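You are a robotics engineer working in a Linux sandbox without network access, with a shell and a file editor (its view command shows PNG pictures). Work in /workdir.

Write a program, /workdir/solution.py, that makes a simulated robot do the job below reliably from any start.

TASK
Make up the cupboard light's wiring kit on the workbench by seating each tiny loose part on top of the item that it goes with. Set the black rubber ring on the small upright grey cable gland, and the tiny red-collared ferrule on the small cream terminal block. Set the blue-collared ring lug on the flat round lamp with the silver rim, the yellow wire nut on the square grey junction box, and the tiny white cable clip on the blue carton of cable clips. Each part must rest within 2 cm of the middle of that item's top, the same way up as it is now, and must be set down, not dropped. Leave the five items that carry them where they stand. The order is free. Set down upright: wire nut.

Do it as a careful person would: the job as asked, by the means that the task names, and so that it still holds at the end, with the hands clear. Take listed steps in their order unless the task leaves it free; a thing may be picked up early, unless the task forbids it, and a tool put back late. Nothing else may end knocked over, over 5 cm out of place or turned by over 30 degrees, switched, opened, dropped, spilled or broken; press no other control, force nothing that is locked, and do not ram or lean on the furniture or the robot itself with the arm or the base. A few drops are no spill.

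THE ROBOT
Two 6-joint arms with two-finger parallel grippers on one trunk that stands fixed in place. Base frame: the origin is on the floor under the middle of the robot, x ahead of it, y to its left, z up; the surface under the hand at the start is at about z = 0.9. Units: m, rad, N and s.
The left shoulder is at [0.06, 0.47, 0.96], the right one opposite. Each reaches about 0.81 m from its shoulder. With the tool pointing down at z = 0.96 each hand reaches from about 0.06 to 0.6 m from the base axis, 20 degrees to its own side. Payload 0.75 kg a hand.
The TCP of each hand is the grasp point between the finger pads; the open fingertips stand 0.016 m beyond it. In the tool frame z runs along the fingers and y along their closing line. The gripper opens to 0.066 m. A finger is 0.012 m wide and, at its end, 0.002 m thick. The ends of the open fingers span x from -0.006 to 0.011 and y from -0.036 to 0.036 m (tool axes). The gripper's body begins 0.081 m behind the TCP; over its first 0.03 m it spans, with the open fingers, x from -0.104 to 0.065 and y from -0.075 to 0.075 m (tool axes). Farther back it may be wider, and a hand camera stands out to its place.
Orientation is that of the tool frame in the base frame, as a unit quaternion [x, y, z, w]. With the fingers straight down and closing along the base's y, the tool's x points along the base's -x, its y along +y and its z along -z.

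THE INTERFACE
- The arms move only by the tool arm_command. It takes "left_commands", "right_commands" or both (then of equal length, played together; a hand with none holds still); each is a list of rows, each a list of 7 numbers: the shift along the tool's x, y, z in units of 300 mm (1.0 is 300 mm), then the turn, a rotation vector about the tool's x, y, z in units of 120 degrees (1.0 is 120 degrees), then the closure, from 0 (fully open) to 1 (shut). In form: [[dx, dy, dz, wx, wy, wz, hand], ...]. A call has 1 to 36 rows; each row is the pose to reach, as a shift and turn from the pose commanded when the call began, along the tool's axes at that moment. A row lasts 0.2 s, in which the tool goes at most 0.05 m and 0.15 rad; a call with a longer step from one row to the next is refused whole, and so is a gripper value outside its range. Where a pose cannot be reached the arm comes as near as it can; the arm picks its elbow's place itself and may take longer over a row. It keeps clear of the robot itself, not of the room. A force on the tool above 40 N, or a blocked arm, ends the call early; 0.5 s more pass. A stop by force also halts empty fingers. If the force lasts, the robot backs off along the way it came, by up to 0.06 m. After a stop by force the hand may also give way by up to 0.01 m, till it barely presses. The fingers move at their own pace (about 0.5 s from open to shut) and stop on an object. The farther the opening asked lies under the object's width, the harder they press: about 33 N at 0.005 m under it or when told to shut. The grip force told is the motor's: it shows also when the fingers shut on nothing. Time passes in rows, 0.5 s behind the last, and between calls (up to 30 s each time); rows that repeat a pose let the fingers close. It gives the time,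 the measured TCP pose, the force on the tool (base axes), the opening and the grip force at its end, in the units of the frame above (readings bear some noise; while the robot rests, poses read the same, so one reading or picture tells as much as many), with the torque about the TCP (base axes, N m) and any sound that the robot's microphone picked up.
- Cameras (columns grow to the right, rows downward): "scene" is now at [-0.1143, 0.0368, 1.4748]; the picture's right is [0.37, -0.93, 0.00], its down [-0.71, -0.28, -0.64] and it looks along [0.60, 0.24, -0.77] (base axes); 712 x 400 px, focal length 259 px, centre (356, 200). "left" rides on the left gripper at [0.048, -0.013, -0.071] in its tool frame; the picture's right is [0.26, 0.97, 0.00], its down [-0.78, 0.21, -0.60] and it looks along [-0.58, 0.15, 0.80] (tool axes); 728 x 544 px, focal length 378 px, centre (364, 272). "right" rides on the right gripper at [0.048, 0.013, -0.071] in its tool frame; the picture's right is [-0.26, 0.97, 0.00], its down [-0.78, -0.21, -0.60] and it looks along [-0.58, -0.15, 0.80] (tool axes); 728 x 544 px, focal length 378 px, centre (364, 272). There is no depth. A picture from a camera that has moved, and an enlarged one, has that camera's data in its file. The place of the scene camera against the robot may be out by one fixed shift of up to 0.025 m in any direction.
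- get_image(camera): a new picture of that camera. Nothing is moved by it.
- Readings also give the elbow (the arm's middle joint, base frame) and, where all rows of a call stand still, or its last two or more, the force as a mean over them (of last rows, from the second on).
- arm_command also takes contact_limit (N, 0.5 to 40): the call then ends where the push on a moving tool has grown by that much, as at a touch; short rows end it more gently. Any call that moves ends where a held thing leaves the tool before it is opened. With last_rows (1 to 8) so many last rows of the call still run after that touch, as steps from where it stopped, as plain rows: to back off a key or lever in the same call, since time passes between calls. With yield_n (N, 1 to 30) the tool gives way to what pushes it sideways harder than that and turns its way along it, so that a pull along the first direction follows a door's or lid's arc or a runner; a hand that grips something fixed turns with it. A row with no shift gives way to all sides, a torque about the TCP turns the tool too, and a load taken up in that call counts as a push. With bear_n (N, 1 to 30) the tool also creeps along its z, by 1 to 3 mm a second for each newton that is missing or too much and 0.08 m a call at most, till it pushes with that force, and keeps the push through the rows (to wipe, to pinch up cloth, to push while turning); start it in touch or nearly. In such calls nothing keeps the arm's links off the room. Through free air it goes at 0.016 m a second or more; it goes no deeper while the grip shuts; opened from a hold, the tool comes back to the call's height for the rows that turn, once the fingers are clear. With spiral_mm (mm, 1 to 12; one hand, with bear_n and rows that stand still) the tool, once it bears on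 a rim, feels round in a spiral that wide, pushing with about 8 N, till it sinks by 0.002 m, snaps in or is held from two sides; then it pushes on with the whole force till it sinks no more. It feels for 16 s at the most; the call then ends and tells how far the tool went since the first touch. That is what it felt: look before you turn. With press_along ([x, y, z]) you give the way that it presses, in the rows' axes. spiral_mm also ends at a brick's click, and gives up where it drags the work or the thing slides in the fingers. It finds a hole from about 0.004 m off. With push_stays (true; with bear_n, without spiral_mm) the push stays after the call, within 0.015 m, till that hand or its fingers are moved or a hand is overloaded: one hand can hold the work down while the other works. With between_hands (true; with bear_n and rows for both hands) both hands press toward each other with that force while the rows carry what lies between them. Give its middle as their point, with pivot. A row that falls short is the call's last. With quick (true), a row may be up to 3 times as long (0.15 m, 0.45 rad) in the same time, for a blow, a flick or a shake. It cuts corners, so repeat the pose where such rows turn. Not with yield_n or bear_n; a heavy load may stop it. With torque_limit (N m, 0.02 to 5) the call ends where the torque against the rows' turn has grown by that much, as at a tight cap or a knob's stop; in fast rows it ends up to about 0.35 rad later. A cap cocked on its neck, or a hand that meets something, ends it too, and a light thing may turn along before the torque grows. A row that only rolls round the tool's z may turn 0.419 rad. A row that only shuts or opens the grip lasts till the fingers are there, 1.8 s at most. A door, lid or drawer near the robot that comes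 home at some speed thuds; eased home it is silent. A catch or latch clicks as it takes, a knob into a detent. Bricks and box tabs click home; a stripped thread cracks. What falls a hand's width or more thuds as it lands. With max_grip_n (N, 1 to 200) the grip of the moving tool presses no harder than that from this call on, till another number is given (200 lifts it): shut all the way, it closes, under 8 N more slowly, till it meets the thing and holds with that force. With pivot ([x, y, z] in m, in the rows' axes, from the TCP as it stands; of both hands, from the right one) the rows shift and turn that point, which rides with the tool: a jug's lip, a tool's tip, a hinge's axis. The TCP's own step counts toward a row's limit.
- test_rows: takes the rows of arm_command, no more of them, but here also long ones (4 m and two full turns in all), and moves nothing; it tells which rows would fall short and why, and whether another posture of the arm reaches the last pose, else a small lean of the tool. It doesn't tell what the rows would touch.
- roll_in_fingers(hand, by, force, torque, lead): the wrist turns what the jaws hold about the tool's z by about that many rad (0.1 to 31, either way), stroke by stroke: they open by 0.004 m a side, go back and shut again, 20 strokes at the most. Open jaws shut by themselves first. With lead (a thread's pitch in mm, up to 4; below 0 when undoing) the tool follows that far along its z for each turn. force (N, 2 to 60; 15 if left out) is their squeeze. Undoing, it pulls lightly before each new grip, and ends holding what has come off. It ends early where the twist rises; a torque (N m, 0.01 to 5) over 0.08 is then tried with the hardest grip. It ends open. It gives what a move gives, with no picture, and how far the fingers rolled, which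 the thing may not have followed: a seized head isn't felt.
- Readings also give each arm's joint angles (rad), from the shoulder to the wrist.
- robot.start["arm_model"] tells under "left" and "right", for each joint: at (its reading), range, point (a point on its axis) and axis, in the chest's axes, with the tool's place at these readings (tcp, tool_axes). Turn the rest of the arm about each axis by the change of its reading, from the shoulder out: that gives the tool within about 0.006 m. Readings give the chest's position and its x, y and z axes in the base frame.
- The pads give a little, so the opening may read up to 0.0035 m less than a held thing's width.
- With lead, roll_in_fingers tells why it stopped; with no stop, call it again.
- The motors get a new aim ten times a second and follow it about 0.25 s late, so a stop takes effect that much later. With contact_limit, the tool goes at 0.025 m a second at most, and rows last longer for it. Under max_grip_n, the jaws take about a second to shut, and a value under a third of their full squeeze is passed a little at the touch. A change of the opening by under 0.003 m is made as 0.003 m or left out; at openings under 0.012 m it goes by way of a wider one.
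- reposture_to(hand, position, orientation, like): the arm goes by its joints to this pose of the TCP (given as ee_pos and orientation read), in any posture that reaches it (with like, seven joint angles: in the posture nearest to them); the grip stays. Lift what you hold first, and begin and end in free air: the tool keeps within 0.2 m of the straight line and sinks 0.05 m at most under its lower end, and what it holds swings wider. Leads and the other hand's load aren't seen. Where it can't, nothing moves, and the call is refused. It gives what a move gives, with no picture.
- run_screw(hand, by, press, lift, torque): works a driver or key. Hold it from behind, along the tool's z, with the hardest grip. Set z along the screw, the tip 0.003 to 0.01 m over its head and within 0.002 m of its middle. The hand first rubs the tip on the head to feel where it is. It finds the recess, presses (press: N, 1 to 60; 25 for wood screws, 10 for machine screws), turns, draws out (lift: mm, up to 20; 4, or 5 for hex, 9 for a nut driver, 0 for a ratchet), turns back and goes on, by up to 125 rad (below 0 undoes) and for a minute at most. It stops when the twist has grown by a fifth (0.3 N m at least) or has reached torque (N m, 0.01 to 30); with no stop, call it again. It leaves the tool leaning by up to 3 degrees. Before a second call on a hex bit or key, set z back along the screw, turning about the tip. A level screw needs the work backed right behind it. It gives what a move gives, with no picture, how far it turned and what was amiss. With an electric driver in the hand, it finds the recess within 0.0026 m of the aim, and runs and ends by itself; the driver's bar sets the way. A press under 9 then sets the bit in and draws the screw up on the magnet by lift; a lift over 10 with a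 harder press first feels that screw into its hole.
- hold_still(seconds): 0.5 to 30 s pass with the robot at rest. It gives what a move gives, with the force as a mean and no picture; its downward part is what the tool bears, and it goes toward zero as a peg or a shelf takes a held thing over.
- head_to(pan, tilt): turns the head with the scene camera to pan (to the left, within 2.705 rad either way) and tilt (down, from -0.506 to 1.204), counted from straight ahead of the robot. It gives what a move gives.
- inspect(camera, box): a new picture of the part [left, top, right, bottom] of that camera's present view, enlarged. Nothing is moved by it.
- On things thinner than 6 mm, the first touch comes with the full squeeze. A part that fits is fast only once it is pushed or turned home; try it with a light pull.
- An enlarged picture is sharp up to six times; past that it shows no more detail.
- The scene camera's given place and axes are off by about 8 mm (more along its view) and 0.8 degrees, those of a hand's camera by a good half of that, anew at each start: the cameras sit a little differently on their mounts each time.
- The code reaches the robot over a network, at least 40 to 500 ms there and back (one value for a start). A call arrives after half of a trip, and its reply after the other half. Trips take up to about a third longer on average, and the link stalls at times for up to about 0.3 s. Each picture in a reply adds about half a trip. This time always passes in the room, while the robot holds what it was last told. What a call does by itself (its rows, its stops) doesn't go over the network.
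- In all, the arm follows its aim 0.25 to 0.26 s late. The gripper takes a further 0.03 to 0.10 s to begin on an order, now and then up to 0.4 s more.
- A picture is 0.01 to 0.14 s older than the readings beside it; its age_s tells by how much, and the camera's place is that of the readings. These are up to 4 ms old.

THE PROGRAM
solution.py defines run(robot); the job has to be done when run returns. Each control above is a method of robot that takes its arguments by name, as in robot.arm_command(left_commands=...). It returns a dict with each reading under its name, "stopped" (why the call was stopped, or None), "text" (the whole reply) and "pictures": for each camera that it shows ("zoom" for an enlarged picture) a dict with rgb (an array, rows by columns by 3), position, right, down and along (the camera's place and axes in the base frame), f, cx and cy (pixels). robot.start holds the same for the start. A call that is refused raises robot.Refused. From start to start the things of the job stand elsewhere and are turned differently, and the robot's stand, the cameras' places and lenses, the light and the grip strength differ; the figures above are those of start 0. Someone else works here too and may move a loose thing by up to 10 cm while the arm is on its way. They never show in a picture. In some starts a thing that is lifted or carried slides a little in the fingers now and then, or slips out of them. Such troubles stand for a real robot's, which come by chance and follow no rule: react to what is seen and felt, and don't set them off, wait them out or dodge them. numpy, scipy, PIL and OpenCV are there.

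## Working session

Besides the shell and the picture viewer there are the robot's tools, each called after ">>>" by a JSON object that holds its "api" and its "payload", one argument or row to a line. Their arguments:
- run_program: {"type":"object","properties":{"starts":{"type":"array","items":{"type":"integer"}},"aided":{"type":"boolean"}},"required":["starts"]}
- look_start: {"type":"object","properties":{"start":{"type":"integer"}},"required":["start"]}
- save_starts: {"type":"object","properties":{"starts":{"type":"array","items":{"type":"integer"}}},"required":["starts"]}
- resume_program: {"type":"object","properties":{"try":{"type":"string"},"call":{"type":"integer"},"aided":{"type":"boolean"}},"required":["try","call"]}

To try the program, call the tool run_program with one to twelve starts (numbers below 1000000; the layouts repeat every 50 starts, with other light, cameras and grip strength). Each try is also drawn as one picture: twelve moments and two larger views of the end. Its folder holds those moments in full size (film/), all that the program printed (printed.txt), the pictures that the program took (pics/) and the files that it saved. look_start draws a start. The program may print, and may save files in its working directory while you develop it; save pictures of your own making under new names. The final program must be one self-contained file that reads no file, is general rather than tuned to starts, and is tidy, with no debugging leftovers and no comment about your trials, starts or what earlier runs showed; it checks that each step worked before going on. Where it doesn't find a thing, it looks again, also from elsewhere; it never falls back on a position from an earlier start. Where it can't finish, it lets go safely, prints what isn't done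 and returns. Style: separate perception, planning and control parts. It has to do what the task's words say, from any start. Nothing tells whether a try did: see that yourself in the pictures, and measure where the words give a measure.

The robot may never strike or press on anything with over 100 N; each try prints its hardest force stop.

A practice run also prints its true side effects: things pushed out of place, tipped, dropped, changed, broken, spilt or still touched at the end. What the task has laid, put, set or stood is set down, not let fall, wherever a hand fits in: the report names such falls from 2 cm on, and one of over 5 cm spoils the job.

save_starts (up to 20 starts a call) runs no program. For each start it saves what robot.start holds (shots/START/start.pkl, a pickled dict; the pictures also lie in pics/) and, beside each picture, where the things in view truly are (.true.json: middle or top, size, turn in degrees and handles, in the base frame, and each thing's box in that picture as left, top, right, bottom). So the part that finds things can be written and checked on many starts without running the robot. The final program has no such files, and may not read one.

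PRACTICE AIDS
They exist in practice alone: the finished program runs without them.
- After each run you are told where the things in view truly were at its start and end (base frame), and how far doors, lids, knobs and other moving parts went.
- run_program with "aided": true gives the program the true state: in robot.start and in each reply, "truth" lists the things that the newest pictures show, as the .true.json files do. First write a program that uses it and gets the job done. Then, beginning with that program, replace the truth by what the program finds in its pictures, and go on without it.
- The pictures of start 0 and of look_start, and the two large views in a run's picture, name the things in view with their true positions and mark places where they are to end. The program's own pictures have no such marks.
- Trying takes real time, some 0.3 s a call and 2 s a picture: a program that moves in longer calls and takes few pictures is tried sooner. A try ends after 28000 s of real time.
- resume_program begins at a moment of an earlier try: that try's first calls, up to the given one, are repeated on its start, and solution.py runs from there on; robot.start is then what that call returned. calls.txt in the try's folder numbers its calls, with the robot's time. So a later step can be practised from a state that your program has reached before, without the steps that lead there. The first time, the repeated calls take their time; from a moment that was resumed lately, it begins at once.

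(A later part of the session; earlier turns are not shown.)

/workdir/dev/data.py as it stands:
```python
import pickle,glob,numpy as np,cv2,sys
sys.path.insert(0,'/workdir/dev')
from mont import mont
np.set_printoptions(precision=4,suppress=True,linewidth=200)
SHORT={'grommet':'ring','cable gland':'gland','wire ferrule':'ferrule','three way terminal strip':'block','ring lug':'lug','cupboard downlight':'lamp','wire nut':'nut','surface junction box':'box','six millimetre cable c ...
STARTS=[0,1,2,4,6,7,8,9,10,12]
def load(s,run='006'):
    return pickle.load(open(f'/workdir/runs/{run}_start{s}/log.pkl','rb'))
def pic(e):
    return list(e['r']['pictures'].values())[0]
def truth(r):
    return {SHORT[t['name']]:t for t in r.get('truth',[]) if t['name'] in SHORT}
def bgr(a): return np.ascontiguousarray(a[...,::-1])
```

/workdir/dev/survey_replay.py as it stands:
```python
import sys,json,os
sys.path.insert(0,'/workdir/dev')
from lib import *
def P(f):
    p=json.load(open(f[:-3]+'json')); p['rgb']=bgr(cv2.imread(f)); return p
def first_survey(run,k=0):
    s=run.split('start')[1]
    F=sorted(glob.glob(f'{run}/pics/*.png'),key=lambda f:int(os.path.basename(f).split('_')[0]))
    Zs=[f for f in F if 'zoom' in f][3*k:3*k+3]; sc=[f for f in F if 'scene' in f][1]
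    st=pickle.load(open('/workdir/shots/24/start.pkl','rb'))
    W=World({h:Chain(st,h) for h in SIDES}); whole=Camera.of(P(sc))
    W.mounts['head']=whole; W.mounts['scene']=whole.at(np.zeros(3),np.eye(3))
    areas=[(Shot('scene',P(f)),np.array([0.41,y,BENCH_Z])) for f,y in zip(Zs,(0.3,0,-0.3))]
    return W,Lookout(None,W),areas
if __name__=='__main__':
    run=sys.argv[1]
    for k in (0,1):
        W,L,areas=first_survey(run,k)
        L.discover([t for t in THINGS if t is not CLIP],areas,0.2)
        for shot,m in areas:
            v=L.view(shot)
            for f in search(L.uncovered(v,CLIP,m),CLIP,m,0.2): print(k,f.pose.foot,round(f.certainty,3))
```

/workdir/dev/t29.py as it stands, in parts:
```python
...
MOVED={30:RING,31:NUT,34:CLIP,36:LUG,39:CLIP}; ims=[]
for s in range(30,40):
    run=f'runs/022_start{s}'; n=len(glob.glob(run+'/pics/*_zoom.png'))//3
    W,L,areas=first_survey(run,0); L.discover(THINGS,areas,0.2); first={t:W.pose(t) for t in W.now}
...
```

```bash
cd /workdir; cmp solution.py runs/024_start49/solution.py && cmp solution.py runs/022_start30/solution.py && echo "same as tried"; python dev/endview.py pics/end024.png block,lamp,gland,box,carton runs/024_start4?; sed -e 's/^MOVED={[^}]*}/MOVED={43:FERRULE,49:RING}/' -e 's/range(30,40)/range(40,50)/' -e 's/022_start/024_start/' dev/t29.py > dev/t30.py; python dev/t30.py; grep -l "Not done" runs/02[24]_start*/printed.txt; grep -n "#" solution.py | grep -v -E "# =====|# ----" | cut -c1-150
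```

```text
same as tried
40: ferrule collar 1.9 mm (q 0.99) ring lug collar 0.5 mm (q 0.72)
41: ferrule collar 1.8 mm (q 1.00) ring lug collar 5.4 mm (q 0.77)
42: ferrule collar 1.8 mm (q 0.91) ring lug collar 7.3 mm (q 0.74)
43: ferrule shifted 53 mm between surveys; ferrule collar 1.5 mm (q 1.00) ring lug collar 9.7 mm (q 0.80)
44: ferrule collar 2.4 mm (q 1.00) ring lug collar 4.0 mm (q 1.00)
45: ferrule collar 0.6 mm (q 0.98) ring lug collar 2.2 mm (q 0.76)
46: ferrule collar 0.7 mm (q 0.99) ring lug collar 3.3 mm (q 1.00)
47: ferrule collar 1.7 mm (q 0.87) ring lug collar 2.3 mm (q 1.00)
48: ferrule collar 1.5 mm (q 0.95) ring lug collar 9.5 mm (q 0.78)
49: rubber ring shifted 81 mm between surveys; ferrule collar 0.6 mm (q 0.99) ring lug collar 4.2 mm (q 1.00)
60:# The things of the job
67:    colour: str = None      # None: it may have any colour
68:    edged: bool = True      # whether its outline is sure to show
77:    symmetry: float         # the turn after which it looks the same; 0 if it is round
78:    width: float = 0.0      # of a part, where the fingers take it
149:PLAIN = [GLAND, BLOCK, CLIP]        # small and pale, so that one may pass for another
154:# The robot's geometry
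159:TIP = np.array([3.5, 0, 16]) * MM       # the middle between the fingertips, in the tool frame
236:# Perception: shapes in a picture
243:    axes: np.ndarray        # columns: the picture's right, its down, the line of sight
365:    quality: float          # from 0 to 1, of what is in view
366:    shown: float = 1.0      # the share that is in view
552:# Perception: where things and hands truly are
555:SEATED = 12 * MM            # from the middle of a carrier's top
556:SMALL_TOP = 17 * MM         # all of a top with this radius is near enough to its middle
570:    q: np.ndarray           # the arm's joint angles; None for the scene camera
571:    point: np.ndarray       # the middle of the thing's face, in the frame that the camera rides on
572:    height: float           # of that face over the thing's foot
573:    weights: np.ndarray     # turns a miss into standard deviations: across the line of sight, and along it
684:# Perception: looking
693:    hidden: tuple = ()      # the fingers and what they hold, from the middle between the fingertips
698:    EXPECTED, UNEXPECTED = 0.5, 0.65        # how good a find must be where a thing is known to be, and elsewhere
803:# Planning
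809:RELAY_COST = 1.5            # a transfer that costs more is better made in two
810:HOVER = 22 * MM             # of the fingertips over a part or a carrier, for the last look
811:GAPES = (9 * MM, 4.5 * MM)  # between each open finger and the part: as a rule, and in a tight place
813:# For the left arm; they are mirrored for the right. A calibration pose is x, y, z, yaw and the opening.
877:        self.tried = []     # where parts lay and how the hand stood at each pick so far
1034:# Control
1038:QUICK, CAREFUL, CREEP = 0.12, 0.05, 0.02        # speeds of the fingertips
1212:# The job
1216:TRIES = 6                   # for each part
1330:            arm.ease_off()      # fingers that opened on its narrow top would tilt it
```

View /workdir/pics/end024.png

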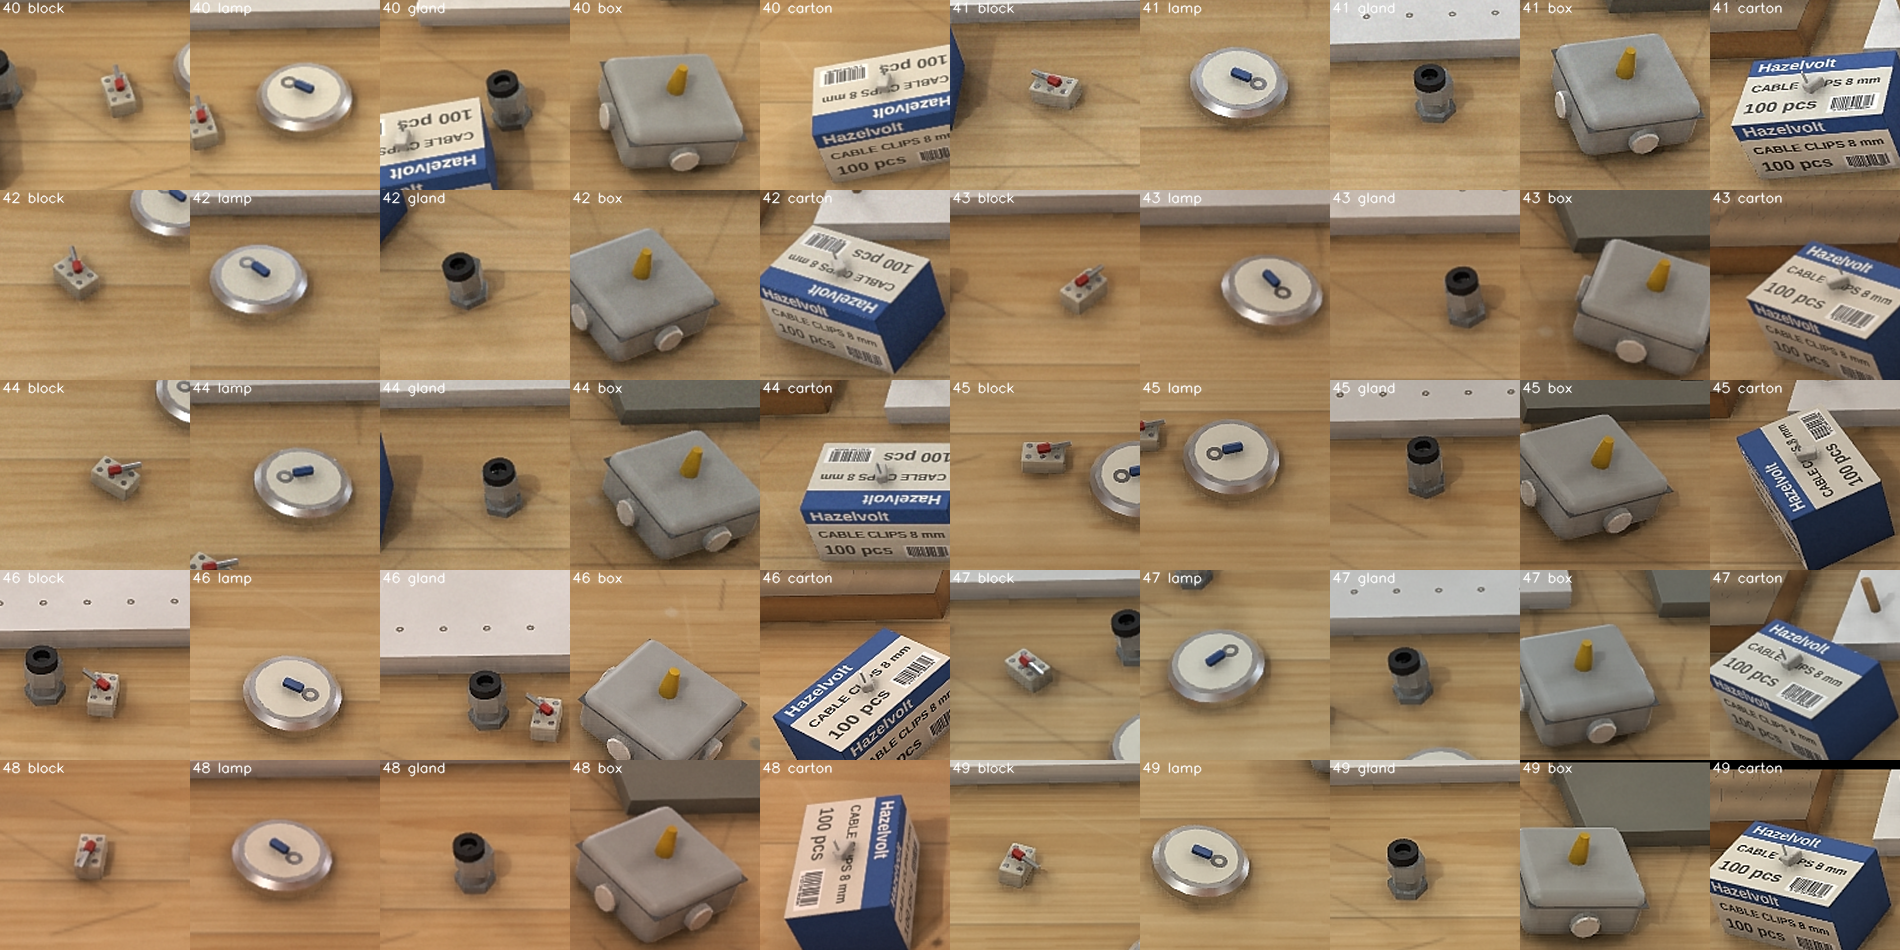

